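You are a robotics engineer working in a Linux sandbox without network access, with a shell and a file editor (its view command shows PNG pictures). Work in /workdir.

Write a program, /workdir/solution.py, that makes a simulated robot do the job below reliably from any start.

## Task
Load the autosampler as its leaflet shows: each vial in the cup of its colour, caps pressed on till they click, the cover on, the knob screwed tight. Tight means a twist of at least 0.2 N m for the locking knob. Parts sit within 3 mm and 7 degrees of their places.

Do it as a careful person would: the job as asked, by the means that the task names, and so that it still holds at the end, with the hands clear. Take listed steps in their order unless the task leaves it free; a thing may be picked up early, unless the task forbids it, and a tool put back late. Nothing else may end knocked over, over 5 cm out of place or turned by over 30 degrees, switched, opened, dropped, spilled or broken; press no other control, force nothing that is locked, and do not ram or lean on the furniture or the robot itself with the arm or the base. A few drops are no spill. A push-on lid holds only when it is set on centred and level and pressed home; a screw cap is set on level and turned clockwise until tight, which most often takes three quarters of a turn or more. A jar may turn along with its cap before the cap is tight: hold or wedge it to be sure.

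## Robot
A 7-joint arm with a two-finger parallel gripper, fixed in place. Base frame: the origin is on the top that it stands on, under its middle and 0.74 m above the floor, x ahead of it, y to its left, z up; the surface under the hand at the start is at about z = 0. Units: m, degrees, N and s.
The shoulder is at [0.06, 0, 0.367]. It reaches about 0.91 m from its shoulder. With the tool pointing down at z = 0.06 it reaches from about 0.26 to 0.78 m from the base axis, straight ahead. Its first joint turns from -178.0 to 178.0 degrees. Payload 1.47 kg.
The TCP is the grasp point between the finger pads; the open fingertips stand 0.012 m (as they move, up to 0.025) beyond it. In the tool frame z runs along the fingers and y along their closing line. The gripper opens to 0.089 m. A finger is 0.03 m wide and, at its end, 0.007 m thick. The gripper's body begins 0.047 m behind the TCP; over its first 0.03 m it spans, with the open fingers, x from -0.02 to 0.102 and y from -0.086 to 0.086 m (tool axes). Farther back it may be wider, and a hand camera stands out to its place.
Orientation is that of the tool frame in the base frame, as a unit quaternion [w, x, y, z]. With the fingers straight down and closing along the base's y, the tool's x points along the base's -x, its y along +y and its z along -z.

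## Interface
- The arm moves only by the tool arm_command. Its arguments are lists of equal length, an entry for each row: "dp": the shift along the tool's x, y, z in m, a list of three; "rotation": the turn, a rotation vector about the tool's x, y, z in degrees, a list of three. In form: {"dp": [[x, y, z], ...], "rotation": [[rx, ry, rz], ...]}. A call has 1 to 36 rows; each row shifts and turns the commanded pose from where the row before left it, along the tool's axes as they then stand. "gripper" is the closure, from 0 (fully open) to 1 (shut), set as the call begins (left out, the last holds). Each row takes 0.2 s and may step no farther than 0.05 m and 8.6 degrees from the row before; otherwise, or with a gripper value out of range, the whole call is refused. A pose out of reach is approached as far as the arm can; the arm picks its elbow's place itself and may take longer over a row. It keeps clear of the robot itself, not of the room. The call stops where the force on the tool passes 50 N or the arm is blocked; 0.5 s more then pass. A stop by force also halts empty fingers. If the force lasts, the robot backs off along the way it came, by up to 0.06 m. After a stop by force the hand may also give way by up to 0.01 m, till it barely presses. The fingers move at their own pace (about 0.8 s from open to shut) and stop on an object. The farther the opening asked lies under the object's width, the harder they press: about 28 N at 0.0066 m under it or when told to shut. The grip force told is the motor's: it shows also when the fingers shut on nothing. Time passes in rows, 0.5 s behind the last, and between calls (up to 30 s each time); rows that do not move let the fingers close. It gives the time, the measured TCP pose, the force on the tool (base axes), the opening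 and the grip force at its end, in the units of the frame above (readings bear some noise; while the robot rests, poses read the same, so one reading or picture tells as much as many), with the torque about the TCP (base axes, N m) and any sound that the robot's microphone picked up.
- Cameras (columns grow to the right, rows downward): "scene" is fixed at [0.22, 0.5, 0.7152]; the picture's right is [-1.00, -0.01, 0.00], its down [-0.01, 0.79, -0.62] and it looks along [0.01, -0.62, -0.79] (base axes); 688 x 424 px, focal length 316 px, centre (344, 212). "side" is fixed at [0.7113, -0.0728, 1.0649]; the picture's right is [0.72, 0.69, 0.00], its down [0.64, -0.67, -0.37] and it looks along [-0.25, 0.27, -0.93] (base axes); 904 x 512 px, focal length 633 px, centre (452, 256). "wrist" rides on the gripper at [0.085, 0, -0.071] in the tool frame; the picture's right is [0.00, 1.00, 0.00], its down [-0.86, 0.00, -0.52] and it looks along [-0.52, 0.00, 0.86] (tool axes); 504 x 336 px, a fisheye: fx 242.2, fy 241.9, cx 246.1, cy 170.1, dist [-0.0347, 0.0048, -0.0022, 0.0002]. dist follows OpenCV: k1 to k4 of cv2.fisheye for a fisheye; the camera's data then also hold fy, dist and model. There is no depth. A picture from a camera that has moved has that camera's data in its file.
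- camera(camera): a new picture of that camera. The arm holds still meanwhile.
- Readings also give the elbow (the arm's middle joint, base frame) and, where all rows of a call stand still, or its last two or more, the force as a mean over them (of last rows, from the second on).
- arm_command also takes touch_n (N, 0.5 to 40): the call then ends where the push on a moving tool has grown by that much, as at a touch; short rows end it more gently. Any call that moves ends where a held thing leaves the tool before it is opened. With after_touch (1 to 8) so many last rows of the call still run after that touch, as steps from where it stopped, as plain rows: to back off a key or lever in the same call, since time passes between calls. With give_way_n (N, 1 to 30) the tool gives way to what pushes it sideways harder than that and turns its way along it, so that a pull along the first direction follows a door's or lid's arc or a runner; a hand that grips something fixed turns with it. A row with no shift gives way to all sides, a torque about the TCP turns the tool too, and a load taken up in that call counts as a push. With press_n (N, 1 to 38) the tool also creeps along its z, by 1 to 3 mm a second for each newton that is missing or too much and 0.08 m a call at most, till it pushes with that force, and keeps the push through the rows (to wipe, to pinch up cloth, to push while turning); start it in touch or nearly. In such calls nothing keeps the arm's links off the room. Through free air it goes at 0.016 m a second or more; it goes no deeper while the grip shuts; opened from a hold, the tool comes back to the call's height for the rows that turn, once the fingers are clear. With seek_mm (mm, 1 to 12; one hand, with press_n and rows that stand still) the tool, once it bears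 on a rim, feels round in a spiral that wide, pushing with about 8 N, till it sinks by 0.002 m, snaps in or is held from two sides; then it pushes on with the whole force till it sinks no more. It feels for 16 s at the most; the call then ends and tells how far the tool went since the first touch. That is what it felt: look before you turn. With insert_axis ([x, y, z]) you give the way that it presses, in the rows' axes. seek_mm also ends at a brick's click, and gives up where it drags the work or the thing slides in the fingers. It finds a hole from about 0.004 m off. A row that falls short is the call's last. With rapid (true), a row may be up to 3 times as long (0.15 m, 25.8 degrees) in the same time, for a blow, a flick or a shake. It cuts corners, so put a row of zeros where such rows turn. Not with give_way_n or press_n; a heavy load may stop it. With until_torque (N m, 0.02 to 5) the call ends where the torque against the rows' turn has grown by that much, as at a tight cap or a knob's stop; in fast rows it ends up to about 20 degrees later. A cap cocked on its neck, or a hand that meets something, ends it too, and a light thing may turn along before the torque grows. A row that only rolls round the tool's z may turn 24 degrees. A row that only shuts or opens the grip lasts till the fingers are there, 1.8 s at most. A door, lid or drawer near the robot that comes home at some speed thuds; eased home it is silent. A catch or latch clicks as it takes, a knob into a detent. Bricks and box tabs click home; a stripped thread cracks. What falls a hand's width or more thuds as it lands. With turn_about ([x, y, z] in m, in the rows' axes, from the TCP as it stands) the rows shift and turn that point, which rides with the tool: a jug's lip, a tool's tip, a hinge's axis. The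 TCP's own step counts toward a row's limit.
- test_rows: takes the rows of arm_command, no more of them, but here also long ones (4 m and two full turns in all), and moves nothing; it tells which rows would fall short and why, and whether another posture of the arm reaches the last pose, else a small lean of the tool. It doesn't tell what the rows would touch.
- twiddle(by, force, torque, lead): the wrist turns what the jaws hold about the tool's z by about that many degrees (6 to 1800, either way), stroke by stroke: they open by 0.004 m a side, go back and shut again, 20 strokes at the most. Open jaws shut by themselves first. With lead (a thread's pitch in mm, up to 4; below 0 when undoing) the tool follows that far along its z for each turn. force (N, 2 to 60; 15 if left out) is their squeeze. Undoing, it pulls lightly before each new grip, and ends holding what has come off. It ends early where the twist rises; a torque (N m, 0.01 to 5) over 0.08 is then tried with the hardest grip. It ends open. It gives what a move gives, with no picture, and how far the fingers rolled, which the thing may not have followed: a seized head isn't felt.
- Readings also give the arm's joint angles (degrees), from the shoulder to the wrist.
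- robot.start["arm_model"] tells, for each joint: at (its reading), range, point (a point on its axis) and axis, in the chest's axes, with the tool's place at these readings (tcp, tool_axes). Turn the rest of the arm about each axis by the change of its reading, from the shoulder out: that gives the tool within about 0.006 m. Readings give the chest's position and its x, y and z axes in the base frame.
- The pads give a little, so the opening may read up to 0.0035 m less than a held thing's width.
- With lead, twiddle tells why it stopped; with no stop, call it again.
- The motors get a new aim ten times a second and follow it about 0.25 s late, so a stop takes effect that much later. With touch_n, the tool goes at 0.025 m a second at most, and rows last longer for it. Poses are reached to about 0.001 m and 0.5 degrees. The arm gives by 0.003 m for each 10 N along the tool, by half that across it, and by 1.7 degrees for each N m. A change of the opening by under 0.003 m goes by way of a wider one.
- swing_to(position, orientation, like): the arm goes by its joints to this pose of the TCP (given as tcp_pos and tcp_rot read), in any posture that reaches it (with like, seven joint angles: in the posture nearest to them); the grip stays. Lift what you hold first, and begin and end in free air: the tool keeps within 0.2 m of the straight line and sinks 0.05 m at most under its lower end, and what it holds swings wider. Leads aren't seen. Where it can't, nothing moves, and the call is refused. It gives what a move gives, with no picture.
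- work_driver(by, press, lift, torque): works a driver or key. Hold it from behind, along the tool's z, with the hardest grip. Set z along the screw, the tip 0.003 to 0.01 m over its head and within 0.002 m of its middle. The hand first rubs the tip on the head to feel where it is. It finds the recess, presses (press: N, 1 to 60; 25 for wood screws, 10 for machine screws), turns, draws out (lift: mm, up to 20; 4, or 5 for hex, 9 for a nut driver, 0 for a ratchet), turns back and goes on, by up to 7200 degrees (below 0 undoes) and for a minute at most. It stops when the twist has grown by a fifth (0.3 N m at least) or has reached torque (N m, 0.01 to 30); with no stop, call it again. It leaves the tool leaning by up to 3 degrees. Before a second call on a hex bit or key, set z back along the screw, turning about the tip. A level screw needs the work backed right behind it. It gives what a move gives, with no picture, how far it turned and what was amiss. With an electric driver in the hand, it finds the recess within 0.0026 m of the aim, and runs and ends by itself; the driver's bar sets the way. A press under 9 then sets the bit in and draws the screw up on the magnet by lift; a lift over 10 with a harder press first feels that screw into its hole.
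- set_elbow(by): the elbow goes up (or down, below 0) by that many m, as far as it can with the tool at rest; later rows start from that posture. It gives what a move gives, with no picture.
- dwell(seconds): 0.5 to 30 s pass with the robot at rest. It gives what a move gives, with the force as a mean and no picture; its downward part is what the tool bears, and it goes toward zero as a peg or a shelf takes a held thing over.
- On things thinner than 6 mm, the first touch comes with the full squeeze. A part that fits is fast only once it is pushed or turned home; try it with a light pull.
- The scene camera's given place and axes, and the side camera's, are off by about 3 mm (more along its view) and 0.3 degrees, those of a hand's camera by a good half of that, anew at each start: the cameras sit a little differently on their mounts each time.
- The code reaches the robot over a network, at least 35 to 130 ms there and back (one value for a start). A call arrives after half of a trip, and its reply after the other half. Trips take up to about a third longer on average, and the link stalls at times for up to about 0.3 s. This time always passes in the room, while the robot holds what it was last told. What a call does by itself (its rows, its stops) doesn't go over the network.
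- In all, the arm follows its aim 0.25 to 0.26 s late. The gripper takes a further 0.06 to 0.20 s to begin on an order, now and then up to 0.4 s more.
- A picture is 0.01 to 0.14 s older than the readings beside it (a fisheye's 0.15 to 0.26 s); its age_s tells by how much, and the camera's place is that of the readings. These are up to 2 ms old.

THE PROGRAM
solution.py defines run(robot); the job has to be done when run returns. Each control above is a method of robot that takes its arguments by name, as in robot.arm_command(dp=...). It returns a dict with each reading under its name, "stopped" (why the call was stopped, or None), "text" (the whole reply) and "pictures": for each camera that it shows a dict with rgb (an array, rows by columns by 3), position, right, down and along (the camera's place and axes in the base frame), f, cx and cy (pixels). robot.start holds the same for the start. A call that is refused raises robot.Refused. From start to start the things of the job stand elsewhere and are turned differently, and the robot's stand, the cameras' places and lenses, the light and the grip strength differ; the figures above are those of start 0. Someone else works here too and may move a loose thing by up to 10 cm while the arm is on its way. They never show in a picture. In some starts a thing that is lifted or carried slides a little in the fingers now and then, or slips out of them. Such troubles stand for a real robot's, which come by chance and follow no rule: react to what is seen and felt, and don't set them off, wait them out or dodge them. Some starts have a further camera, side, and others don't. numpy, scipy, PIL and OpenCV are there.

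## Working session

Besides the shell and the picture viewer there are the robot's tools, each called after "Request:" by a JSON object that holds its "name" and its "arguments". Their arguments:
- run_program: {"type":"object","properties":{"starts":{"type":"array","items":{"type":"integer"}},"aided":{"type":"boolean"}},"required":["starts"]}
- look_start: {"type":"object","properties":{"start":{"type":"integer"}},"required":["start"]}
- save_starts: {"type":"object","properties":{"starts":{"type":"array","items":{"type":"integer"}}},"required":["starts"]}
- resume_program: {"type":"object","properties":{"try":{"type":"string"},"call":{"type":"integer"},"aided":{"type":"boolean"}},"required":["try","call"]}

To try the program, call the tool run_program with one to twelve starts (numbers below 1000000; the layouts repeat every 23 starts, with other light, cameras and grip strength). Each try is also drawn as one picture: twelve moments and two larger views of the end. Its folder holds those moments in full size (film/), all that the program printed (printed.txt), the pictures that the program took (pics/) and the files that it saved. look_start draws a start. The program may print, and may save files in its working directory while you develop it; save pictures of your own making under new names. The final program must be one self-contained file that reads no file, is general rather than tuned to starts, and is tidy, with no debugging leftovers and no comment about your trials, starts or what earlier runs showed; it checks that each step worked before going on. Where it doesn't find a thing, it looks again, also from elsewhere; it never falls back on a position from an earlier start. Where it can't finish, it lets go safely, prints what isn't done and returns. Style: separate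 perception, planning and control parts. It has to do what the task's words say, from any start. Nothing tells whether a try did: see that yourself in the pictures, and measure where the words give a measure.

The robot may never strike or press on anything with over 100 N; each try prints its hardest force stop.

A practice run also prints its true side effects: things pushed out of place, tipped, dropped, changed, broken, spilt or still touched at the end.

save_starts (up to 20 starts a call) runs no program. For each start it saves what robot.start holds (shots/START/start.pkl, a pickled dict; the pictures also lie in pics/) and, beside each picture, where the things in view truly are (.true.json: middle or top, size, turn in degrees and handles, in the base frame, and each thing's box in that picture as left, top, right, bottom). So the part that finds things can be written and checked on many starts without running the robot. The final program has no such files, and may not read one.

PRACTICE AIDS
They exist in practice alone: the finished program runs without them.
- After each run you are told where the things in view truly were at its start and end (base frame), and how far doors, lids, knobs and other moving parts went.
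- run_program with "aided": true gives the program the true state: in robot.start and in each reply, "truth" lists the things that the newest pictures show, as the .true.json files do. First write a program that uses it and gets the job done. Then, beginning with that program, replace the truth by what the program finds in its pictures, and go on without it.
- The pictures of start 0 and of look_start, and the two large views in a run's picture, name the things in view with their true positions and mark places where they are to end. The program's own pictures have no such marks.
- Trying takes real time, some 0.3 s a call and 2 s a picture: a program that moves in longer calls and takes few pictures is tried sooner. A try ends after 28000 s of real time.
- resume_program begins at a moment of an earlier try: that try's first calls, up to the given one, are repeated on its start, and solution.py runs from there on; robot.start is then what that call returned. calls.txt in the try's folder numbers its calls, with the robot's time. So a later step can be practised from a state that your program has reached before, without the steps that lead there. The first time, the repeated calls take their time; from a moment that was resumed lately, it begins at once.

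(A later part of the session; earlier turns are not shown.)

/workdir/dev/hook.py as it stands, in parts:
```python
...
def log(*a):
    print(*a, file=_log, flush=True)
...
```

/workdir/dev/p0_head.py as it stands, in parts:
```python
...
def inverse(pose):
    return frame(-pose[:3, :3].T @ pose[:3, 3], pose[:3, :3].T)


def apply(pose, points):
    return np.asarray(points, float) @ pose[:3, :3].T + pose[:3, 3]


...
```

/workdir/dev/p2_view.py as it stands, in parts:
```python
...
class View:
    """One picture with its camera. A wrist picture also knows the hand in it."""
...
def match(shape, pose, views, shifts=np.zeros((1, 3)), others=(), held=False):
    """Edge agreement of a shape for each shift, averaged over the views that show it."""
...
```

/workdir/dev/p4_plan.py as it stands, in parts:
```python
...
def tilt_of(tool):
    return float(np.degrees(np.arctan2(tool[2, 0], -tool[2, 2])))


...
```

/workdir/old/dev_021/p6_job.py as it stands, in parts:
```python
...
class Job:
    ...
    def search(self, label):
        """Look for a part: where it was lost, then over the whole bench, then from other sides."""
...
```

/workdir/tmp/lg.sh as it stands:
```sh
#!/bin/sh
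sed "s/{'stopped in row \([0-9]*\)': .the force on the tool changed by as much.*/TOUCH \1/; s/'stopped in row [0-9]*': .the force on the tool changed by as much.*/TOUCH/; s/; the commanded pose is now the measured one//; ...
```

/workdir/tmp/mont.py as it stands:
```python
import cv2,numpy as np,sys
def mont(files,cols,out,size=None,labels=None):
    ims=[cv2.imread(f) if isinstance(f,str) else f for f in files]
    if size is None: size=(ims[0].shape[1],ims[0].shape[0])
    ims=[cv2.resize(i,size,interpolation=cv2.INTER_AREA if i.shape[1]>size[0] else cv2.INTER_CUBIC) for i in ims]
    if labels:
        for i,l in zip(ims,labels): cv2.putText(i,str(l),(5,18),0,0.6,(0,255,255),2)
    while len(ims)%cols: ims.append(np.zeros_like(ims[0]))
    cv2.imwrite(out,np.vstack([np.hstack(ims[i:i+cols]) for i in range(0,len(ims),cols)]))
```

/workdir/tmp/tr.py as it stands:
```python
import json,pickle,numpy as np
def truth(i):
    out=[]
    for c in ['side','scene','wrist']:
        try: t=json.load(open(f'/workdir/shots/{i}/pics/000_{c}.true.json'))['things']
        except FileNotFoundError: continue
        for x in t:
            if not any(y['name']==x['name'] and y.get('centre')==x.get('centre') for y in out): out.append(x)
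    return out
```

```bash
cd /workdir; sh tmp/lg.sh runs/025_start103 230 | awk '/SLOT red cap at cup 8/{n++} n>=2' | head -75
```

```text
SLOT red cap at cup 8
 #379 851.4 n15 -> [400.8 174.9 172.4] r-42 t-10.2 F [-0.1 -0.2 -0.1] g0.0/18 q3=32 
 #380 picture 100 rerr [-0.5 0.5 -0.1] pose-aim [ 0. 0. -0.]
 #381 856.4 n21 -> [379.4 209.4 171.5] r42 t-9.9 F [ 0. 0.1 -0.2] g0.0/18 q3=39 
 #382 picture 101 rerr [-0.5 0.6 0.1] pose-aim [ 0.2 -0.2 -0. ]
near [('red cap', 0.91, 0.0, array([0.363 , 0.1784, 0.006 ]))]
 #383 858.3 n1 {'gripper': 0.545} -> [379.4 209.5 171.7] r42 t-9.9 F [-0.2 -0.1 0.1] g39.6/0 q3=39 
 #384 862.4 n17 -> [362.6 177.8 97.9] r-1 t0.0 F [-0. -0. -0.3] g39.6/0 q3=33 
 #385 picture 102 rerr [-0.1 0.6 0.1] pose-aim [ 0.3 -0.1 0.2]
hover red cap was [363. 178.4 0. ] d [ 0.2 -0.2 0. ] rot [0. 0. 0.] score 0.92
 #386 864.6 n7 -> [363.5 178.5 73.1] r-1 t0.1 F [ 0.2 0.1 -0.2] g39.6/0 q3=26 
 #387 867.8 n13 {'touch_n': 4.0} -> [364.1 178.1 26.2] r-0 t0.0 F [-0.1 -0. -0.4] g39.6/0 q3=11 
 #388 869.0 n3 {'touch_n': 4.0} -> [363.2 178. 26.3] r-0 t0.0 F [-0. -0. -0.3] g39.6/0 q3=11 
 #389 870.3 n1 {'gripper': 1.0} -> [363.2 178. 26.7] r-0 t0.0 F [-0. -0.2 -0.4] g23.8/24 q3=11 
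 #390 picture 103 rerr [0. 0.8 0. ] pose-aim [ 0.1 0.1 -0.1]
picked red cap was [363.2 178.1 0. ] d [-0. 0. -0.] rot [ -0. -0. -149.8] score 0.84
 #391 876.4 n26 -> [584.7 114.2 141.5] r1 t-0.0 F [ 0. 0.3 -0.4] g23.8/23 q3=26 
 #392 picture 104 rerr [-0.3 0.4 0.1] pose-aim [-0.2 -0.1 -0.2]
held red cap was [-0.1 0. 26.6] d [-1.1 0.2 1. ] rot [-0. -1.2 -0. ] score 0.77
 before 0.74
 #393 877.9 n3 -> [584.5 112.8 139.7] r1 t0.1 F [ 0.3 -0.1 0.2] g23.8/24 q3=26 
INJECT OFFSET [-1.4 3.2 -0. ]
 #394 879.1 n3 -> [584.2 108.7 139. ] r1 t0.1 F [ 0.1 0.2 -0.3] g23.8/24 q3=26 
 #395 881.6 n18 {'touch_n': 3.0} -> [583.3 108.5 134.6] r2 t0.0 F [-0.5 0. 1.3] g23.8/24 q3=26 TOUCH 9
 #396 883.2 n13 {'touch_n': 6.0} -> [583.5 109. 134.6] r2 t0.3 F [-0.1 -0.3 0.5] g23.8/24 q3=26 TOUCH 5
 #397 900.4 n3 {'press_n': 8.0, 'seek_mm': 4.0} -> [583.1 108.7 133.7] r1 t0.5 F [-0.5 0.4 7.9] g23.8/24 q3=25 {'the tool went since the first touch': [-0.0015, -0.0007, -0.0005]}
RETRY []
 #398 901.9 n4 -> [580.5 108.9 137.6] r1 t-0.5 F [ 0. 0. -0.1] g23.8/24 q3=25 
 #399 905.0 n12 -> [585.1 112.1 142.4] r1 t0.0 F [ 0.1 -0. 0.1] g23.8/24 q3=25 
 #400 picture 105 rerr [-0.3 0.8 -0. ] pose-aim [ 0.1 0.2 -0.1]
held red cap was [-0.1 0. 26.6] d [-0.9 0.3 0.2] rot [ 0. -4.8 -0. ] score 0.79
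 before 0.68
 #401 906.5 n3 -> [584.9 113.6 138.6] r1 t0.0 F [-0.3 0.2 -0.1] g23.8/24 q3=25 
 #402 908.9 n17 {'touch_n': 3.0} -> [586. 113.9 133.4] r1 t0.0 F [-0.1 -0.3 1.4] g23.8/24 q3=24 TOUCH 9
 #403 910.5 n12 {'touch_n': 6.0} -> [586.1 113.7 133.2] r1 t0.0 F [ 0. -0.5 0.4] g23.8/23 q3=24 TOUCH 5
 #404 914.6 n3 {'press_n': 8.0, 'seek_mm': 4.0} -> [586.2 112.2 127.1] r1 t0.7 F [-1.2 0.9 6.2] g23.8/24 q3=24 {'the tool went since the first touch': [-0.0001, -0.0015, -0.0057], 'stopped in row 3': 'it sank and bears again, or i
 #405 916.6 n10 {'touch_n': 8.0} -> [586.5 113. 127.1] r1 t0.8 F [-0.6 0.3 1.9] g23.8/24 q3=24 TOUCH 7
 #406 919.2 n10 {'touch_n': 16.0} -> [587.8 113.6 125.7] r1 t1.1 F [-3.6 0.4 12.3] g23.8/24 q3=24 
RETRY []
 #407 921.1 n6 -> [583.6 111.7 134.4] r1 t0.0 F [ 1. 2. -1.2] g23.8/24 q3=24 {'heard': 'snap'}
 #408 924.0 n11 -> [585.5 112.3 144.5] r1 t-0.2 F [-0.3 0.4 -0.3] g23.8/24 q3=24 
 #409 picture 106 rerr [-0.5 0.4 -0.1] pose-aim [-0. -0.4 0.3]
held red cap was [-0.1 0. 26.6] d [-1.8 0.3 0.1] rot [ 0. -4.7 -0. ] score 0.77
 before 0.7
 #410 925.7 n4 -> [584.2 112.4 138.7] r1 t-0.0 F [ 1.1 0.5 -0.2] g23.8/24 q3=24 
 #411 929.8 n18 {'touch_n': 3.0} -> [584. 112.6 125.7] r1 t-0.1 F [-0.7 -0.2 -0.4] g23.8/24 q3=23 TOUCH 17
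 #412 931.8 n9 {'touch_n': 8.0} -> [584.5 113.1 125.9] r1 t-0.1 F [-0.2 0.2 0.2] g23.8/24 q3=23 TOUCH 7
 #413 934.2 n9 {'touch_n': 16.0} -> [585.2 113.1 125.3] r1 t-0.0 F [-4.2 -0.1 11.6] g23.8/24 q3=23 
RETRY []
 #414 936.1 n6 -> [583.8 112.3 136.1] r1 t0.0 F [ 0.7 0.7 -0.4] g23.8/24 q3=24 
TROUBLE it does not go on
SLOT red cap at cup 8
 #415 941.6 n24 -> [445.1 254.2 62.4] r-3 t0.8 F [-1.4 -0.4 18.2] g23.6/24 q3=22 
 #416 946.1 n19 -> [444.5 253.1 290.1] r-3 t0.1 F [-0.1 -0.3 -0.1] g23.6/24 q3=39 
 #417 947.7 swing n0 -> [477.8 42.4 330.1] r0 t0.1 F [ 0.1 -1. 0.1] g23.6/24 q3=0 
 #418 953.0 n23 -> [447.2 255.6 61.2] r-4 t0.9 F [-0.5 -1.3 18.2] g23.6/23 q3=8 
TROUBLE the arm does not get there
SLOT red cap at cup 8
 #419 957.4 n18 -> [445.1 251.5 53. ] r-3 t0.4 F [ 2.6 0.5 18.8] g22.9/24 q3=8 
 #420 958.8 n17 {'touch_n': 2.0} -> [444.7 251.5 49.1] r-3 t0.4 F [-0.7 -1. -0.8] g22.9/24 q3=8 TOUCH 4
 #421 960.3 n1 {'gripper': 0.624} -> [445. 251.5 49.9] r-3 t0.4 F [-0.1 -0.2 0.1] g33.5/0 q3=8 
 #422 962.7 n9 -> [444.9 251. 95. ] r-3 t0.4 F [ 0.3 0. -0.2] g33.5/0 q3=10 
 #423 963.8 n1 {'gripper': 0.545} -> [444.8 251.1 94.9] r-3 t0.4 F [-0. -0. -0.2] g40.7/0 q3=10 
 #424 966.3 n9 -> [444.1 251.8 97.8] r-3 t0.0 F [ 0.1 0.3 -0. ] g40.7/0 q3=11 
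 #425 picture 107 rerr [0. 0.6 0.2] pose-aim [0.3 0.2 0.6]
TROUBLE it is no longer there
SLOT red cap at cup 8
 #426 970.6 n17 -> [474.1 245. 173. ] r-43 t-9.8 F [ 0. 0. -0.5] g40.7/0 q3=7 
 #427 picture 108 rerr [-0.2 0.7 -0.2] pose-aim [-0.2 0.1 -0.2]
 #428 975.6 n21 -> [451.2 281.6 171.7] r43 t-9.8 F [-0.1 -0.2 0.1] g40.7/0 q3=19 
 #429 picture 109 rerr [-0.4 0.8 0. ] pose-aim [-0.1 0.2 0. ]
near [('red cap', 0.35, 90.0, array([0.4289, 0.246 , 0.0118]))]
 #430 978.4 n1 {'gripper': 0.545} -> [451. 281.7 171.8] r43 t-9.8 F [-0.2 0. 0.1] g40.7/0 q3=19 
 #431 984.1 n25 -> [427.8 246.3 97.9] r-55 t-0.0 F [0.3 0. 0.2] g40.7/0 q3=3 
 #432 picture 110 rerr [-0.1 0.2 -0. ] pose-aim [ 0. -0.5 0.1]
```

```bash
cd /workdir; cat tmp/f4.py; cat tmp/g1.py; for s in 102 103 108 110 111; do echo == $s; sh tmp/lg.sh runs/025_start$s 200 | grep -B4 "TROUBLE it has slid" | grep -E "^held|before|RETRY"; done
```

```text
# true slides of held parts and true moves of loose parts
exec(open('/workdir/dev/devutil.py').read())
for d in sys.argv[1:]:
    meta=[json.loads(l) for l in open(d+'/views.jsonl')]
    f=[x for x in sorted(glob.glob(d+'/pics/*wrist.json')) if not x.endswith('000_wrist.json')][-len(meta):]
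    prev=None; out=[]; n=0; last=None
    for k,(m,x) in enumerate(zip(meta,f)):
        if not m['truth']: continue
        p=json.load(open(x)); p['rgb']=np.zeros((2,2,3)); t=View(p,m['gap']).tool
        cur=None
        for o in m['truth']:
            if 'centre' not in o: continue
            l=apply(inverse(t),o['centre'])
            if abs(l[1])<0.004 and abs(l[0])<0.03 and 0<l[2]<0.05 and m['gap']<(0.028 if o['size'][0]<0.06 else 0.043) and (cur is None or l[2]<cur[1][2]): cur=(o['name'],l,o['tilt'])
        if cur and prev and cur[0]==prev[0]:
            n+=1
            if np.linalg.norm(cur[1]-prev[1])>0.0019 or abs(cur[2]-prev[2])>2: out.append(f'p{k+1} {cur[0]} d{np.round((cur[1]-prev[1])*1e3,1)} tilt {prev[2]}->{cur[2]}')
        prev=cur
        if last:
            gone=[o for o in last if 'centre' in o and o['centre'][2]<0.045 and not any('centre' in q and np.linalg.norm(np.subtract(q['centre'],o['centre']))<0.005 for q in m['truth'])]
            new=[o for o in m['truth'] if 'centre' in o and o['centre'][2]<0.045 and not any('centre' in q and np.linalg.norm(np.subtract(q['centre'],o['centre']))<0.005 for q in last)]
            for g in gone:
                for q in new:
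                    if g['name']==q['name'] and level_distance(g['centre'],q['centre'])<0.12 and len(last)==len(m['truth']): out.append(f"p{k+1} MOVED {g['name']} {level_distance(g['centre'],q['centre'])*1e3:.0f}mm tilt{q['tilt']}")
        last=m['truth']
    print(d[5:],n,'carries;','; '.join(out))
# true offset of cap vs vial at each call of the insertion
exec(open('/workdir/dev/devutil.py').read())
import re
rows=[]
for d in sys.argv[1:]:
    meta=[json.loads(l) for l in open(d+'/views.jsonl')]
    f=[x for x in sorted(glob.glob(d+'/pics/*wrist.json')) if not x.endswith('000_wrist.json')][-len(meta):]
    ls=open(d+'/log.txt').read().split('\n'); last=None; seen=set(); slot=None
    for i,l in enumerate(ls):
        if l.startswith('SLOT'): slot=l
        m=re.search(r'#\d+ \S+ \S+ n\d+ (\{.*?\})? ?-> \[(.*?)\] r(\S+) t(\S+) F \[(.*?)\]',l)
        if m: last=np.array(m.group(2).split(),float)
        if l.startswith('held') and ' cap was' in l and slot not in seen:
            seen.add(slot)
            k=int(re.search(r'picture (\d+)',ls[i-1]).group(1)); T=meta[k-1]['truth']
            if not T: continue
            p=json.load(open(f[k-1])); p['rgb']=np.zeros((2,2,3)); t=View(p,0.023).tool
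            caps=[o for o in T if 'cap' in o['name'] and 'centre' in o and np.linalg.norm(np.array(o['centre'])-apply(t,[0,0,0.02]))<0.012]
            if not caps: continue
            c=np.array(caps[0]['centre'])*1e3
            vs=[o for o in T if 'vial' in o['name'] and 'cap' not in o['name'] and 'centre' in o and level_distance(np.array(o['centre'])*1e3,c)<10]
            v=np.array(vs[0]['centre'])*1e3 if vs else np.array([np.nan]*3)
            out=[]; 
            for l2 in ls[i+2:i+9]:
                m=re.search(r'#\d+ \S+ \S+ n\d+ (\{.*?\})? ?-> \[(.*?)\] r(\S+) t(\S+) F \[(.*?)\]',l2)
                if not m or 'gripper' in l2: break
                q=np.array(m.group(2).split(),float)-last+c; F=np.array(m.group(5).split(),float)
                e=t[:3,:3].T@np.r_[q[:2]-v[:2],0]
                out.append('(%4.1f %4.1f z%5.1f F%2.0f%s)'%(e[0],e[1],q[2]-6,F[2],'S' if 'snap' in l2 else 'k' if 'seek' in l2 else ' '))
            print(d[-2:],slot[-1],'t%.0f'%caps[0]['tilt'],' '.join(out),'RETRY' if any('RETRY' in x for x in ls[i+2:i+9]) else '')
== 102
held white cap was [ 0.4 0. 26.9] d [ 4.9 -0. -5.5] rot [-0. 5. -0.] score 0.35
 before 0.2
held white cap was [ 0.4 0. 26.9] d [ 2.6 0.3 -4.3] rot [-0. 0.6 -0. ] score 0.36
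 before 0.09
== 103
held blue cap was [ 0. 0. 26.5] d [-2.9 0.1 0.9] rot [ 0. -2.9 0. ] score 0.76
 before 0.52
held blue cap was [-1.6 0.1 26. ] d [-3.6 0.1 2.3] rot [ -0. -15.8 0. ] score 0.63
 before 0.4
== 108
held blue cap was [-0.3 0. 27. ] d [-2.3 0.2 0.3] rot [ 0. -2.9 0. ] score 0.72
 before 0.45
== 110
held blue cap was [-0.1 0. 26.6] d [-6. 0. 1.6] rot [ 0. -23.8 0. ] score 0.66
 before 0.3
held blue cap was [-0.4 0. 26.6] d [-7.2 0.1 3.2] rot [ 0. -16.3 -0. ] score 0.66
 before 0.43
held blue cap was [ 0. 0. 27.2] d [-3. 0.1 0.8] rot [-0. -3. -0.] score 0.66
 before 0.31
held blue cap was [-0. 0. 26.7] d [-4. 0. 2.1] rot [-0. -3.7 0. ] score 0.68
 before 0.44
== 111
held white cap was [ 0.5 0. 27.2] d [-2.6 0.1 -2.3] rot [ 0. -4.9 0. ] score 0.57
 before -0.0
held blue cap was [ 0.1 0. 26.7] d [-2.7 0. 0.3] rot [-0. -3.4 -0. ] score 0.60
 before 0.24
held blue cap was [-0.6 0. 27. ] d [-4.3 -0. 2.4] rot [ 0. -3.6 -0. ] score 0.67
 before 0.48
held blue cap was [-0.1 0. 27.6] d [-4. 0. 2.2] rot [ 0. -3.7 -0. ] score 0.68
 before 0.5
held blue cap was [ 0.8 0. 26.5] d [-2.4 0.2 0.6] rot [ 0. -0.5 0. ] score 0.67
 before 0.35
```

```bash
cd /workdir; export OMP_NUM_THREADS=1; python3 tmp/f4.py runs/025_start1{00,02,03,08,09,10,11}; python3 tmp/g1.py runs/025_start1{00,01,02,03,05,08,09,10,11}
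```

```text
025_start100 16 carries; p76 MOVED snap cap 65mm tilt0; p85 MOVED snap cap 94mm tilt0
025_start102 18 carries; p86 MOVED snap cap 53mm tilt0; p91 MOVED snap cap 17mm tilt180; p96 MOVED snap cap 97mm tilt180; p100 MOVED snap cap 60mm tilt180; p105 MOVED snap cap 56mm tilt90; p108 MOVED snap cap 4mm tilt0; p118 MOVED snap cap 11mm tilt180; p124 MOVED snap cap 18mm tilt90; p127 MOVED snap cap 24mm tilt0
025_start103 18 carries; p61 MOVED snap cap 100mm tilt0; p75 snap cap d[ 1.3  0.  -0.7] tilt 4->21; p90 MOVED snap cap 29mm tilt0
025_start108 14 carries; p74 MOVED snap cap 26mm tilt0
025_start109 20 carries; p77 MOVED snap cap 58mm tilt0; p83 MOVED snap cap 30mm tilt0; p87 MOVED snap cap 24mm tilt0; p96 snap cap d[ 0.4  0.3 -0.6] tilt 1->20; p111 snap cap d[-0.6  0.1 -0.9] tilt 1->16
025_start110 22 carries; p57 MOVED standard vial 83mm tilt90; p61 MOVED standard vial 11mm tilt0; p66 MOVED snap cap 72mm tilt0; p79 snap cap d[-2.1  0.1 -0.4] tilt 1->1; p80 snap cap d[ 0.2 -0.3 -0.8] tilt 1->29; p96 snap cap d[-0.6  0.3 -0.7] tilt 0->17
025_start111 21 carries; p57 snap cap d[-0.4  0.7 -2.8] tilt 1->2; p79 MOVED snap cap 57mm tilt180; p108 MOVED snap cap 7mm tilt90; p111 MOVED snap cap 2mm tilt0
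00 1 t0 (-0.3 -0.1 z112.0 F 0 ) 
00 2 t0 (-0.3  0.6 z112.6 F-0 ) 
00 3 t1 ( 0.1  0.0 z112.8 F-0 ) 
00 4 t0 ( 0.3  0.0 z112.3 F 0 ) 
00 5 t0 ( 0.1  0.5 z111.8 F 0 ) 
00 7 t0 ( 0.2 -0.1 z112.1 F-0 ) 
01 1 t1 (-0.6  0.4 z110.1 F 0 ) 
01 2 t0 ( 1.4  1.0 z112.4 F 0 ) 
01 4 t0 (-1.1 -1.7 z112.2 F-0 ) 
01 5 t0 ( 0.1 -0.7 z112.6 F 0 ) 
01 6 t0 ( 1.4  0.1 z111.6 F 0 ) 
02 1 t1  
02 3 t1 ( 0.2  0.3 z112.3 F-0 ) 
02 5 t0 ( 0.8  0.4 z113.4 F-0 ) 
02 6 t1 (-0.8 -0.1 z113.1 F-0 ) 
02 7 t0 (-0.0  1.4 z111.4 F 0 ) 
02 8 t0 ( 0.0 -1.1 z112.0 F-0 ) 
03 1 t1 ( 2.4  0.4 z113.2 F 0 ) 
03 2 t0 ( 1.4  0.7 z112.6 F 0 ) 
03 3 t2  
03 4 t4 ( 0.5  1.0 z113.8 F-0 ) RETRY
03 6 t0 (-0.8  0.1 z110.9 F 0 ) 
03 7 t0 (-0.7 -0.4 z111.4 F-0 ) 
05 1 t2 ( 3.0 -0.5 z113.3 F 0 ) 
05 2 t3 ( 0.8 -1.4 z111.1 F 0 ) 
05 3 t1 (-0.4 -1.4 z113.1 F-0 ) 
05 5 t0 (-0.2  0.8 z112.1 F-0 ) 
05 6 t1 ( 0.0  0.2 z111.4 F-0 ) 
05 7 t0 (-2.1  1.6 z112.0 F-0 ) 
08 1 t0 ( 1.6  0.9 z113.8 F 0 ) 
08 2 t1 (-0.2 -1.2 z111.6 F-0 ) 
08 3 t1  
08 5 t0 (-1.2  0.0 z112.3 F-0 ) 
09 1 t0 ( 2.2  0.2 z113.4 F 0 ) 
09 4 t0 ( 2.2 -0.5 z111.4 F 0 ) 
09 5 t0 ( 0.9  0.1 z112.8 F 0 ) 
09 6 t1 ( 0.5  1.0 z113.6 F-0 ) 
09 7 t0 ( 0.5  1.0 z112.3 F-0 ) 
09 8 t1 ( 1.3 -1.4 z112.2 F 0 ) 
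10 1 t2 ( 2.3  0.1 z111.7 F-0 ) 
10 2 t3 ( 1.6 -0.3 z112.1 F 0 ) 
10 3 t1 ( 1.0  0.1 z112.4 F-0 ) 
10 4 t2 (-1.8  0.6 z112.8 F 0 ) 
10 5 t4 ( 0.3  0.7 z114.2 F 0 ) 
10 6 t0 (-0.4  0.5 z112.1 F-0 ) 
10 7 t0 ( 0.0  0.0 z111.5 F 0 ) 
11 1 t2  
11 2 t4 ( 0.5 -0.8 z111.9 F-0 ) 
11 3 t2 ( 1.2  0.9 z114.1 F-0 ) 
11 4 t1  
11 5 t0 (-0.5 -0.5 z112.4 F-0 ) 
11 7 t1  
```

```bash
cd /workdir; cat > tmp/h1.py <<'E'
exec(open('/workdir/dev/devutil.py').read())
import re
def vec(s): return np.array(s.split(),float)
for d in sys.argv[1:]:
    meta=[json.loads(l) for l in open(d+'/views.jsonl')]
    f=[x for x in sorted(glob.glob(d+'/pics/*wrist.json')) if not x.endswith('000_wrist.json')][-len(meta):]
    ls=open(d+'/log.txt').read().split('\n'); k=0; line=''
    for i,l in enumerate(ls):
        m=re.search(r'picture (\d+)',l)
        if m: k=int(m.group(1))
        if re.match(r'(picked|held) \w+ cap',l):
            T=meta[k-1]['truth']; p=json.load(open(f[k-1])); p['rgb']=np.zeros((2,2,3)); t=View(p,0.023).tool
            caps=[o for o in T if 'cap' in o['name'] and 'centre' in o and np.linalg.norm(np.array(o['centre'])-apply(t,[0,0,0.02]))<0.014]
            tr='none' if not caps else '%s t%d'%(np.round(apply(inverse(t),caps[0]['centre'])*1e3,1),caps[0]['tilt'])
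            m=re.search(r'was \[(.*?)\] d \[(.*?)\] rot \[(.*?)\] score (\S+)',l); was,dd,rot=map(vec,m.groups()[:3])
            if l.startswith('picked'):
                est=apply(inverse(t),(was+dd+[0,0,6])/1e3)*1e3
                print(line); line=f'{d[-3:]} p{k} {l.split()[1][:3]} tilt{tilt_of(t):.0f} g{meta[k-1]["gap"]*1e3:.1f} PICK true {tr} est {np.round(est,1)} {m.group(4)}'
            else:
                est=was+dd-6*np.array([np.sin(np.radians(rot[1])),0,1])
                line+=f' | p{k} true {tr} est {np.round(est,1)} r{rot[1]} {ls[i+1].split()[-1]}>{m.group(4)}'
    print(line)
E
python3 tmp/h1.py runs/025_start1{02,03,10,11} | sed 's/  */ /g; s/\[ /[/g' | grep '|'
```

```text
102 p56 whi tilt0 g23.0 PICK true [0.7 -0.6 19.9] t1 est [0.5 0.1 20.9] 0.63 | p57 true [-0. -0.4 20.3] t1 est [4.8 0. 15.4] r5.0 0.2>0.35
102 p60 whi tilt0 g23.6 PICK true [-0.1 -0.4 19.9] t2 est [0.6 -0. 20.9] 0.59 | p61 true [-0.5 0.3 20.3] t1 est [2.9 0.3 16.6] r0.6 0.09>0.36
102 p64 whi tilt0 g23.7 PICK true [-0.8 -1.2 20.2] t3 est [-0.8 -0. 21.2] 0.57 | p65 true [-1.1 -1. 19.6] t3 est [-1.6 0.2 20.9] r-0.1 0.18>0.41
102 p70 red tilt-0 g23.2 PICK true none est [0.1 0. 21.1] 0.74 | p71 true none est [-0.7 0.3 21.2] r-0.1 0.45>0.56
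102 p74 blu tilt-0 g23.7 PICK true [-0.4 -0.4 19.6] t1 est [0.1 -0. 20.6] 0.68 | p75 true [-0.6 -0.2 20. ] t1 est [-2.6 0.2 21.8] r3.4 0.39>0.53
102 p78 blu tilt0 g23.5 PICK true none est [-0.2 -0. 21. ] 0.73 | p79 true none est [-1.6 0.3 21. ] r-0.5 0.28>0.55
102 p82 blu tilt1 g23.6 PICK true [-1.2 -0.6 20.6] t0 est [-0.4 0. 20.6] 0.73 | p83 true [-0.6 -0.9 20.6] t0 est [-2.8 0.1 23.2] r-0.5 0.44>0.49
102 p109 blu tilt0 g23.6 PICK true [-1.2 0.2 19.5] t1 est [-0.9 0. 20.5] 0.73 | p110 true [-1.1 -0.2 20. ] t1 est [-4.4 0. 23.1] r-3.7 0.4>0.49
102 p128 blu tilt0 g23.3 PICK true [0.3 0.2 20.9] t0 est [0.7 0. 20.9] 0.75 | p129 true [0.4 -0.6 21.4] t0 est [-1.9 0.2 23.2] r-1.0 0.49>0.54
102 p132 red tilt-0 g23.4 PICK true [-0.9 0.3 20.6] t0 est [-0.1 0. 20.6] 0.76 | p133 true [0.2 -0.7 20.2] t0 est [-0.9 0.2 21.7] r-0.7 0.58>0.59
103 p56 whi tilt-0 g23.8 PICK true [-0.1 0.5 19.8] t2 est [0.3 -0. 20.8] 0.49 | p57 true [0.9 1.2 19. ] t1 est [-0.3 0.2 19.3] r3.5 0.29>0.63
103 p62 red tilt-0 g23.5 PICK true [-0.5 1.1 21.3] t0 est [-0.9 0. 21.3] 0.83 | p63 true [-0.1 1. 21.2] t0 est [-1.4 0.2 21.6] r-0.7 0.73>0.75
103 p66 blu tilt0 g23.8 PICK true [0.9 0. 19.5] t2 est [0. -0. 20.5] 0.75 | p67 true [0.6 0.2 19.6] t2 est [-2.6 0.1 21.4] r-2.9 0.52>0.76
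103 p69 blu tilt0 g23.0 PICK true [0.9 -0.3 19.1] t1 est [-0.3 0. 20.1] 0.69 | p70 true [0.8 0.7 19.8] t1 est [-1.9 0.2 20.6] r-2.7 0.63>0.77
103 p73 blu tilt0 g23.9 PICK true [-0.3 1. 19.7] t4 est [-0.8 -0. 20.7] 0.85 | p74 true [-0.2 0.8 19.3] t4 est [-1.5 0.1 20. ] r-0.6 0.43>0.63 | p75 true [1.1 0.8 18.6] t21 est [-3.6 0.2 22.3] r-15.8 0.4>0.63
103 p77 blu tilt-0 g23.4 PICK true [0.4 0.3 20. ] t1 est [-0.6 -0. 21. ] 0.88 | p78 true [-0. 0.3 19.5] t1 est [-1. 0.1 20.4] r-0.6 0.56>0.68
103 p81 blu tilt0 g23.1 PICK true none est [-0.8 -0.1 21.2] 0.64 | p82 true none est [-1.7 0.2 20.9] r-0.4 0.53>0.71
103 p85 blu tilt0 g23.3 PICK true [-0.2 0.6 21.1] t0 est [-0.1 -0. 21.1] 0.83 | p86 true [0.6 0.6 21.3] t0 est [-0.5 0.3 21.3] r-0.9 0.74>0.76
103 p93 blu tilt1 g23.7 PICK true [0.8 -0.1 20.5] t0 est [-0.3 -0. 20.5] 0.72 | p94 true [0.6 -0.1 21.1] t0 est [-4.4 0. 23.9] r-3.8 0.64>0.67
103 p103 red tilt0 g23.8 PICK true none est [-0.2 0. 20.6] 0.84 | p104 true none est [-1.1 0.2 21.6] r-1.2 0.74>0.77 | p105 true none est [-0.5 0.3 20.8] r-4.8 0.68>0.79 | p106 true none est [-1.4 0.3 20.7] r-4.7 0.7>0.77
110 p70 whi tilt0 g23.2 PICK true [-1.2 -1.1 20.1] t2 est [-0.6 0. 21.1] 0.63 | p71 true [-0.7 -0.9 20.2] t2 est [-0.9 0. 19.9] r4.0 0.36>0.53
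110 p74 red tilt0 g24.0 PICK true [-1.1 -0.1 19.7] t4 est [-0.1 0.1 20.7] 0.69 | p75 true [-0.7 -1.4 18.9] t3 est [-1.3 0.1 19.6] r-0.4 0.24>0.55
110 p78 blu tilt-0 g23.6 PICK true [1.9 -0.4 19.6] t1 est [-0.1 0. 20.6] 0.76 | p79 true [-0.2 -0.3 19.2] t1 est [-1.8 0.1 21.5] r-3.4 0.53>0.63 | p80 true [-0. -0.6 18.5] t29 est [-3.7 0. 22.2] r-23.8 0.3>0.66
110 p82 blu tilt-0 g23.6 PICK true none est [-0. -0. 20.5] 0.77 | p83 true none est [-1.5 0.1 21.6] r-3.4 0.56>0.62
110 p86 blu tilt0 g23.8 PICK true [-0.5 -0.4 19.2] t2 est [-0.1 0.1 20.2] 0.78 | p87 true [-1.1 -0.3 19.7] t2 est [-1.8 0. 20.7] r-3.3 0.46>0.58
110 p90 blu tilt-0 g24.1 PICK true [0.8 -0.8 18.7] t4 est [0.2 0. 20.7] 0.77 | p91 true [-0. -0.1 19.2] t4 est [-0. 0.1 20.1] r-0.7 0.54>0.58
110 p94 blu tilt0 g23.8 PICK true [-1. -1.2 20.6] t0 est [-0.5 0. 20.6] 0.74 | p95 true [-0.9 -0.9 19.9] t0 est [-1.4 0. 21.3] r-0.6 0.62>0.64 | p96 true [-1.5 -0.5 19.2] t17 est [-5.9 0.1 23.8] r-16.3 0.43>0.66
110 p98 blu tilt0 g23.4 PICK true [-0.7 -1.1 20.2] t1 est [0.1 -0. 21.2] 0.75 | p99 true [-1. -0.6 20. ] t2 est [-2.7 0.1 22. ] r-3.0 0.31>0.66
110 p101 blu tilt0 g23.6 PICK true [-0.4 -0.5 19.7] t1 est [0. -0.1 20.7] 0.76 | p102 true [-1.5 -0.7 20.1] t1 est [-3.6 0. 22.8] r-3.7 0.44>0.68
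110 p105 blu tilt0 g23.3 PICK true [-0.5 -0.9 19.8] t1 est [-0. 0. 20.8] 0.78 | p106 true [-1. -0.7 20. ] t1 est [-1.4 0.1 20.8] r-0.6 0.43>0.66
110 p111 blu tilt0 g23.5 PICK true [-0.7 -0.4 20.9] t0 est [0. 0. 20.9] 0.70 | p112 true [-0.7 -1. 20.5] t0 est [-0.9 0.1 21.5] r-0.6 0.62>0.63
110 p115 red tilt0 g23.5 PICK true none est [-0.4 0.1 21.6] 0.74 | p116 true none est [-1.9 0. 22.2] r4.3 0.53>0.58
111 p56 whi tilt0 g23.4 PICK true [0.8 0.7 20.2] t1 est [0.6 0. 21.2] 0.58 | p57 true [0.3 1.4 17.4] t2 est [-1.6 0.1 18.9] r-4.9 -0.0>0.57
111 p59 whi tilt0 g23.2 PICK true [0. 1.1 20.8] t1 est [0.2 -0. 20.8] 0.74 | p60 true [0.2 1.3 20.2] t1 est [0.3 0.1 20.4] r-0.7 0.53>0.52
111 p63 red tilt-0 g23.5 PICK true [1. -0.5 19.2] t4 est [0.5 -0.1 21.2] 0.70 | p64 true [0.9 0.6 19.5] t4 est [-0.2 0.2 20. ] r-0.7 0.28>0.63
111 p67 blu tilt0 g24.0 PICK true [-2.1 1.1 20.2] t2 est [-1.1 -0. 21.2] 0.75 | p68 true [-0.7 1.2 19.9] t2 est [-2.5 0.1 21.1] r-0.6 0.39>0.62
111 p71 blu tilt0 g23.4 PICK true [-0.2 0.5 19.7] t1 est [0.1 -0. 20.7] 0.75 | p72 true [0.3 0.6 19.5] t1 est [-2.2 0. 21. ] r-3.4 0.24>0.60
111 p74 blu tilt0 g23.7 PICK true [-0.2 0.6 19.3] t3 est [-0.2 -0. 20.3] 0.78 | p75 true [-0.2 0.9 18.7] t2 est [-0.3 0.1 18.9] r3.8 0.43>0.62
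111 p94 blu tilt0 g23.0 PICK true [2.1 0.9 21.1] t0 est [1.2 -0.1 21.1] 0.69 | p95 true [1. 0.7 20.8] t0 est [-1. 0.1 22.5] r3.6 0.59>0.64
111 p102 blu tilt0 g23.6 PICK true none est [-0.1 0. 21.1] 0.79 | p103 true none est [-4.4 0.1 24.3] r3.3 0.49>0.53
111 p112 blu tilt0 g23.9 PICK true [-0.5 0.4 20. ] t1 est [-0.6 0. 21. ] 0.78 | p113 true [0. 1.3 19.7] t1 est [-4.5 0. 23.4] r-3.6 0.48>0.67
111 p116 blu tilt0 g23.9 PICK true [-0.3 1.1 20.6] t1 est [-0.1 -0. 21.7] 0.78 | p117 true [0.3 1.3 21.1] t1 est [-3.7 0. 23.8] r-3.7 0.5>0.68
111 p120 blu tilt-0 g23.7 PICK true [0.6 0.3 19.6] t1 est [0.7 0. 20.6] 0.80 | p121 true [0.8 1.3 18.9] t1 est [-1.5 0.2 21.1] r-0.5 0.35>0.67
111 p123 blu tilt0 g23.6 PICK true [-0. 1.2 19.2] t1 est [0.1 0. 20.2] 0.77 | p124 true [0.4 0.9 20.1] t1 est [-4.4 0. 23.6] r-4.0 0.57>0.67
111 p129 red tilt0 g23.0 PICK true none est [-0.2 0. 21.3] 0.80 | p130 true none est [-0.5 0.2 21.1] r-0.5 0.56>0.59
```

```bash
cd /workdir; export OMP_NUM_THREADS=1; ls -d runs/* | tr '\n' ' ' | sed 's/runs\///g'; for d in runs/0{1[5-9],2[0-35]}_*; do [ -f $d/views.jsonl ] && echo $d; done > tmp/dirs.txt; python3 tmp/f4.py $(cat tmp/dirs.txt) 2>&1 | sed 's/p[0-9]* MOVED[^;]*;\?//g; s/  */ /g' | grep -v "^[0-9a-z_]* 0 carries"
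```

```text
003_start0 004_start0 005_start0 006_start0 007_start0 008_start1 008_start2 009_start0 009_start1 009_start10 009_start11 009_start2 009_start3 009_start4 009_start5 009_start6 009_start7 009_start8 009_start9 010_start12 010_start13 010_start14 010_start15 010_start16 010_start17 010_start18 010_start19 010_start20 010_start21 010_start22 011_start0 012_start0 013_start0 014_start0 015_start0 016_start0 017_start0 018_start0 019_start0 020_start1 020_start2 020_start21 020_start3 020_start4 020_start5 020_start6 020_start7 021_start47 021_start48 021_start49 021_start50 021_start52 021_start54 021_start55 021_start56 021_start58 021_start62 021_start67 021_start68 022_start0 024_start100 024_start101 024_start102 024_start103 024_start104 024_start105 024_start106 024_start107 024_start108 024_start109 024_start110 024_start111 025_start100 025_start101 025_start102 025_start103 025_start104 025_start105 025_start106 025_start107 025_start108 025_start109 025_start110 025_start111 Traceback (most recent call last):
 File "/workdir/tmp/f4.py", line 8, in <module>
 if not m['truth']: continue
 ~^^^^^^^^^
KeyError: 'truth'
```

```bash
cd /workdir; export OMP_NUM_THREADS=1; sed -i "s/if not m\['truth'\]: continue/if not m.get('truth'): continue/" tmp/f4.py; python3 tmp/f4.py $(cat tmp/dirs.txt) 2>&1 | sed 's/p[0-9]* MOVED[^;]*;\?//g; s/  */ /g' | grep -v "^[0-9a-z_]* 0 carries"; sh tmp/lg.sh runs/025_start101 200 | grep -B12 -A3 "did not close" | head -48
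```

```text
019_start0 16 carries; p62 snap cap d[-0.4 0.2 -2.9] tilt 1->3
020_start1 2 carries; 
020_start21 3 carries; 
020_start3 22 carries; p18 vial carousel d[2.5 0.9 4.2] tilt 0->0; p49 snap cap d[-0.2 1. -2.2] tilt 0->1; 
020_start4 7 carries; p23 vial carousel d[ 0.7 -0.2 7. ] tilt 0->0
020_start5 16 carries; 
020_start6 7 carries; 
020_start7 16 carries; 
021_start47 17 carries; p73 snap cap d[ 0.2 0.1 -0.4] tilt 3->17
021_start48 26 carries; p20 vial carousel d[-0.8 0.1 3.7] tilt 0->1; p96 snap cap d[-0.7 -0.1 0.5] tilt 177->180; p137 snap cap d[ 0.3 0.5 -0.8] tilt 179->176; p145 snap cap d[ 2.1 -0.2 0.4] tilt 180->180; 
021_start49 13 carries; p19 vial carousel d[-0. -1.9 0.9] tilt 0->0; 
021_start50 4 carries; 
021_start52 18 carries; p64 snap cap d[-0.4 -0.5 -0.5] tilt 0->16; p65 snap cap d[-0.5 0.2 -1.6] tilt 16->4
021_start54 35 carries; p70 snap cap d[ 1. -0.3 -2. ] tilt 3->38; p71 snap cap d[-0. -0.7 -0.1] tilt 38->13
021_start55 6 carries; 
021_start56 16 carries; p37 autosampler vial d[-1.9 -0.6 -0.3] tilt 2->2
021_start58 16 carries; p19 vial carousel d[ 2. -0.7 -0.3] tilt 0->0
021_start62 16 carries; p22 vial carousel d[-2.2 0.3 6.8] tilt 0->1; p70 snap cap d[-2. -1.3 0.2] tilt 14->14
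021_start67 17 carries; p62 snap cap d[ 0.2 -0.4 -4.6] tilt 15->9; p86 snap cap d[-1.6 2.5 -0.4] tilt 0->0
021_start68 16 carries; p73 snap cap d[-0.2 2.5 0.3] tilt 2->2
025_start100 16 carries; 
025_start101 14 carries; 
025_start102 18 carries; 
025_start103 18 carries; p75 snap cap d[ 1.3 0. -0.7] tilt 4->21; 
025_start104 10 carries; 
025_start105 16 carries; 
025_start106 7 carries; 
025_start107 7 carries; 
025_start108 14 carries; 
025_start109 20 carries; p96 snap cap d[ 0.4 0.3 -0.6] tilt 1->20; p111 snap cap d[-0.6 0.1 -0.9] tilt 1->16
025_start110 22 carries; p79 snap cap d[-2.1 0.1 -0.4] tilt 1->1; p80 snap cap d[ 0.2 -0.3 -0.8] tilt 1->29; p96 snap cap d[-0.6 0.3 -0.7] tilt 0->17
025_start111 21 carries; p57 snap cap d[-0.4 0.7 -2.8] tilt 1->2; 
SLOT teal vial at cup 7
 #150 352.7 n1 {'gripper': 0.558} -> [416. 492.4 150.5] r6 t0.2 F [ 0.2 -0.2 -0. ] g39.6/0 q3=8 
 #151 357.2 n19 -> [258.2 408.1 127.2] r-64 t0.1 F [-0.1 0.1 0.2] g39.6/0 q3=3 
 #152 picture 49 rerr [ 0. -0.7 0.1] pose-aim [ 0. -0. 0.4]
hover teal vial was [257.4 408.5 6. ] d [-0.3 0.1 0. ] rot [0. 0. 0.] score 0.75
 #153 359.5 n7 -> [257. 407.6 101.1] r-64 t-0.1 F [-0.4 0.2 -0. ] g39.6/0 q3=3 
 #154 362.7 n13 {'touch_n': 4.0} -> [257.2 409.5 55.9] r-64 t-0.1 F [ 0. -0.1 -0. ] g39.6/0 q3=2 
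 #155 363.9 n1 {'gripper': 1.0} -> [257.2 409.4 56. ] r-64 t-0.1 F [-0.2 -0.3 0.3] g21.7/26 q3=2 
 #156 picture 50 rerr [ 0.1 -0.7 0.3] pose-aim [0.1 0.2 0.3]
picked teal vial was [257.1 408.5 6. ] d [-0. 1.1 0. ] rot [ 0. 0. -179.9] score 0.00
 #157 365.8 n1 {'gripper': 0.555} -> [257.2 409.4 56.1] r-64 t-0.1 F [-0.1 -0.2 0.1] g39.6/0 q3=2 
 #158 368.6 n11 -> [256.8 408.7 125.6] r-64 t-0.1 F [-0. -0.2 0.2] g39.6/0 q3=3 
TROUBLE the fingers did not close squarely on it
SLOT teal vial at cup 7
 #159 369.8 n1 {'gripper': 0.558} -> [256.9 408.8 125.7] r-64 t-0.1 F [0.2 0.2 0. ] g39.6/0 q3=3 
 #160 371.5 n5 -> [256.6 408.8 126.5] r-64 t0.1 F [-0.2 0.3 0.1] g39.6/0 q3=3 
 #161 picture 51 rerr [-0. -1. -0.] pose-aim [-0.4 -0.1 -0.1]
hover teal vial was [257.1 408.5 6. ] d [-0.1 0.6 0. ] rot [0. 0. 0.] score 0.76
 #162 373.7 n7 -> [257.8 409.3 101.7] r-64 t0.3 F [ 0.2 0.1 -0. ] g39.6/0 q3=3 
 #163 377.0 n13 {'touch_n': 4.0} -> [256.7 408.8 55.5] r-64 t-0.2 F [-0.2 0. 0.2] g39.6/0 q3=2 
 #164 378.2 n1 {'gripper': 1.0} -> [256.7 408.7 55.5] r-64 t-0.2 F [ 0. -0.1 0.3] g22.1/26 q3=2 
 #165 picture 52 rerr [-0.2 -0.8 -0.2] pose-aim [-0.3 -0. -0.3]
picked teal vial was [257.1 409.1 6. ] d [ 0. -0.1 -0. ] rot [ -0. -0. -179.9] score 0.00
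 #166 379.6 n1 {'gripper': 0.555} -> [256.5 408.9 55.2] r-64 t-0.2 F [-0.3 0.1 -0.3] g39.5/0 q3=2 
 #167 382.5 n11 -> [257.2 408.5 126. ] r-64 t-0.2 F [0. 0. 0.] g39.5/0 q3=4 
TROUBLE the fingers did not close squarely on it
SLOT teal vial at cup 7
 #168 383.8 n1 {'gripper': 0.558} -> [257.2 408.5 125.9] r-64 t-0.2 F [ 0.1 -0.4 -0.2] g39.5/0 q3=4 
 #169 386.1 n8 -> [256.4 409.3 125.8] r-72 t0.2 F [-0.3 0.3 0. ] g39.5/0 q3=2 
```

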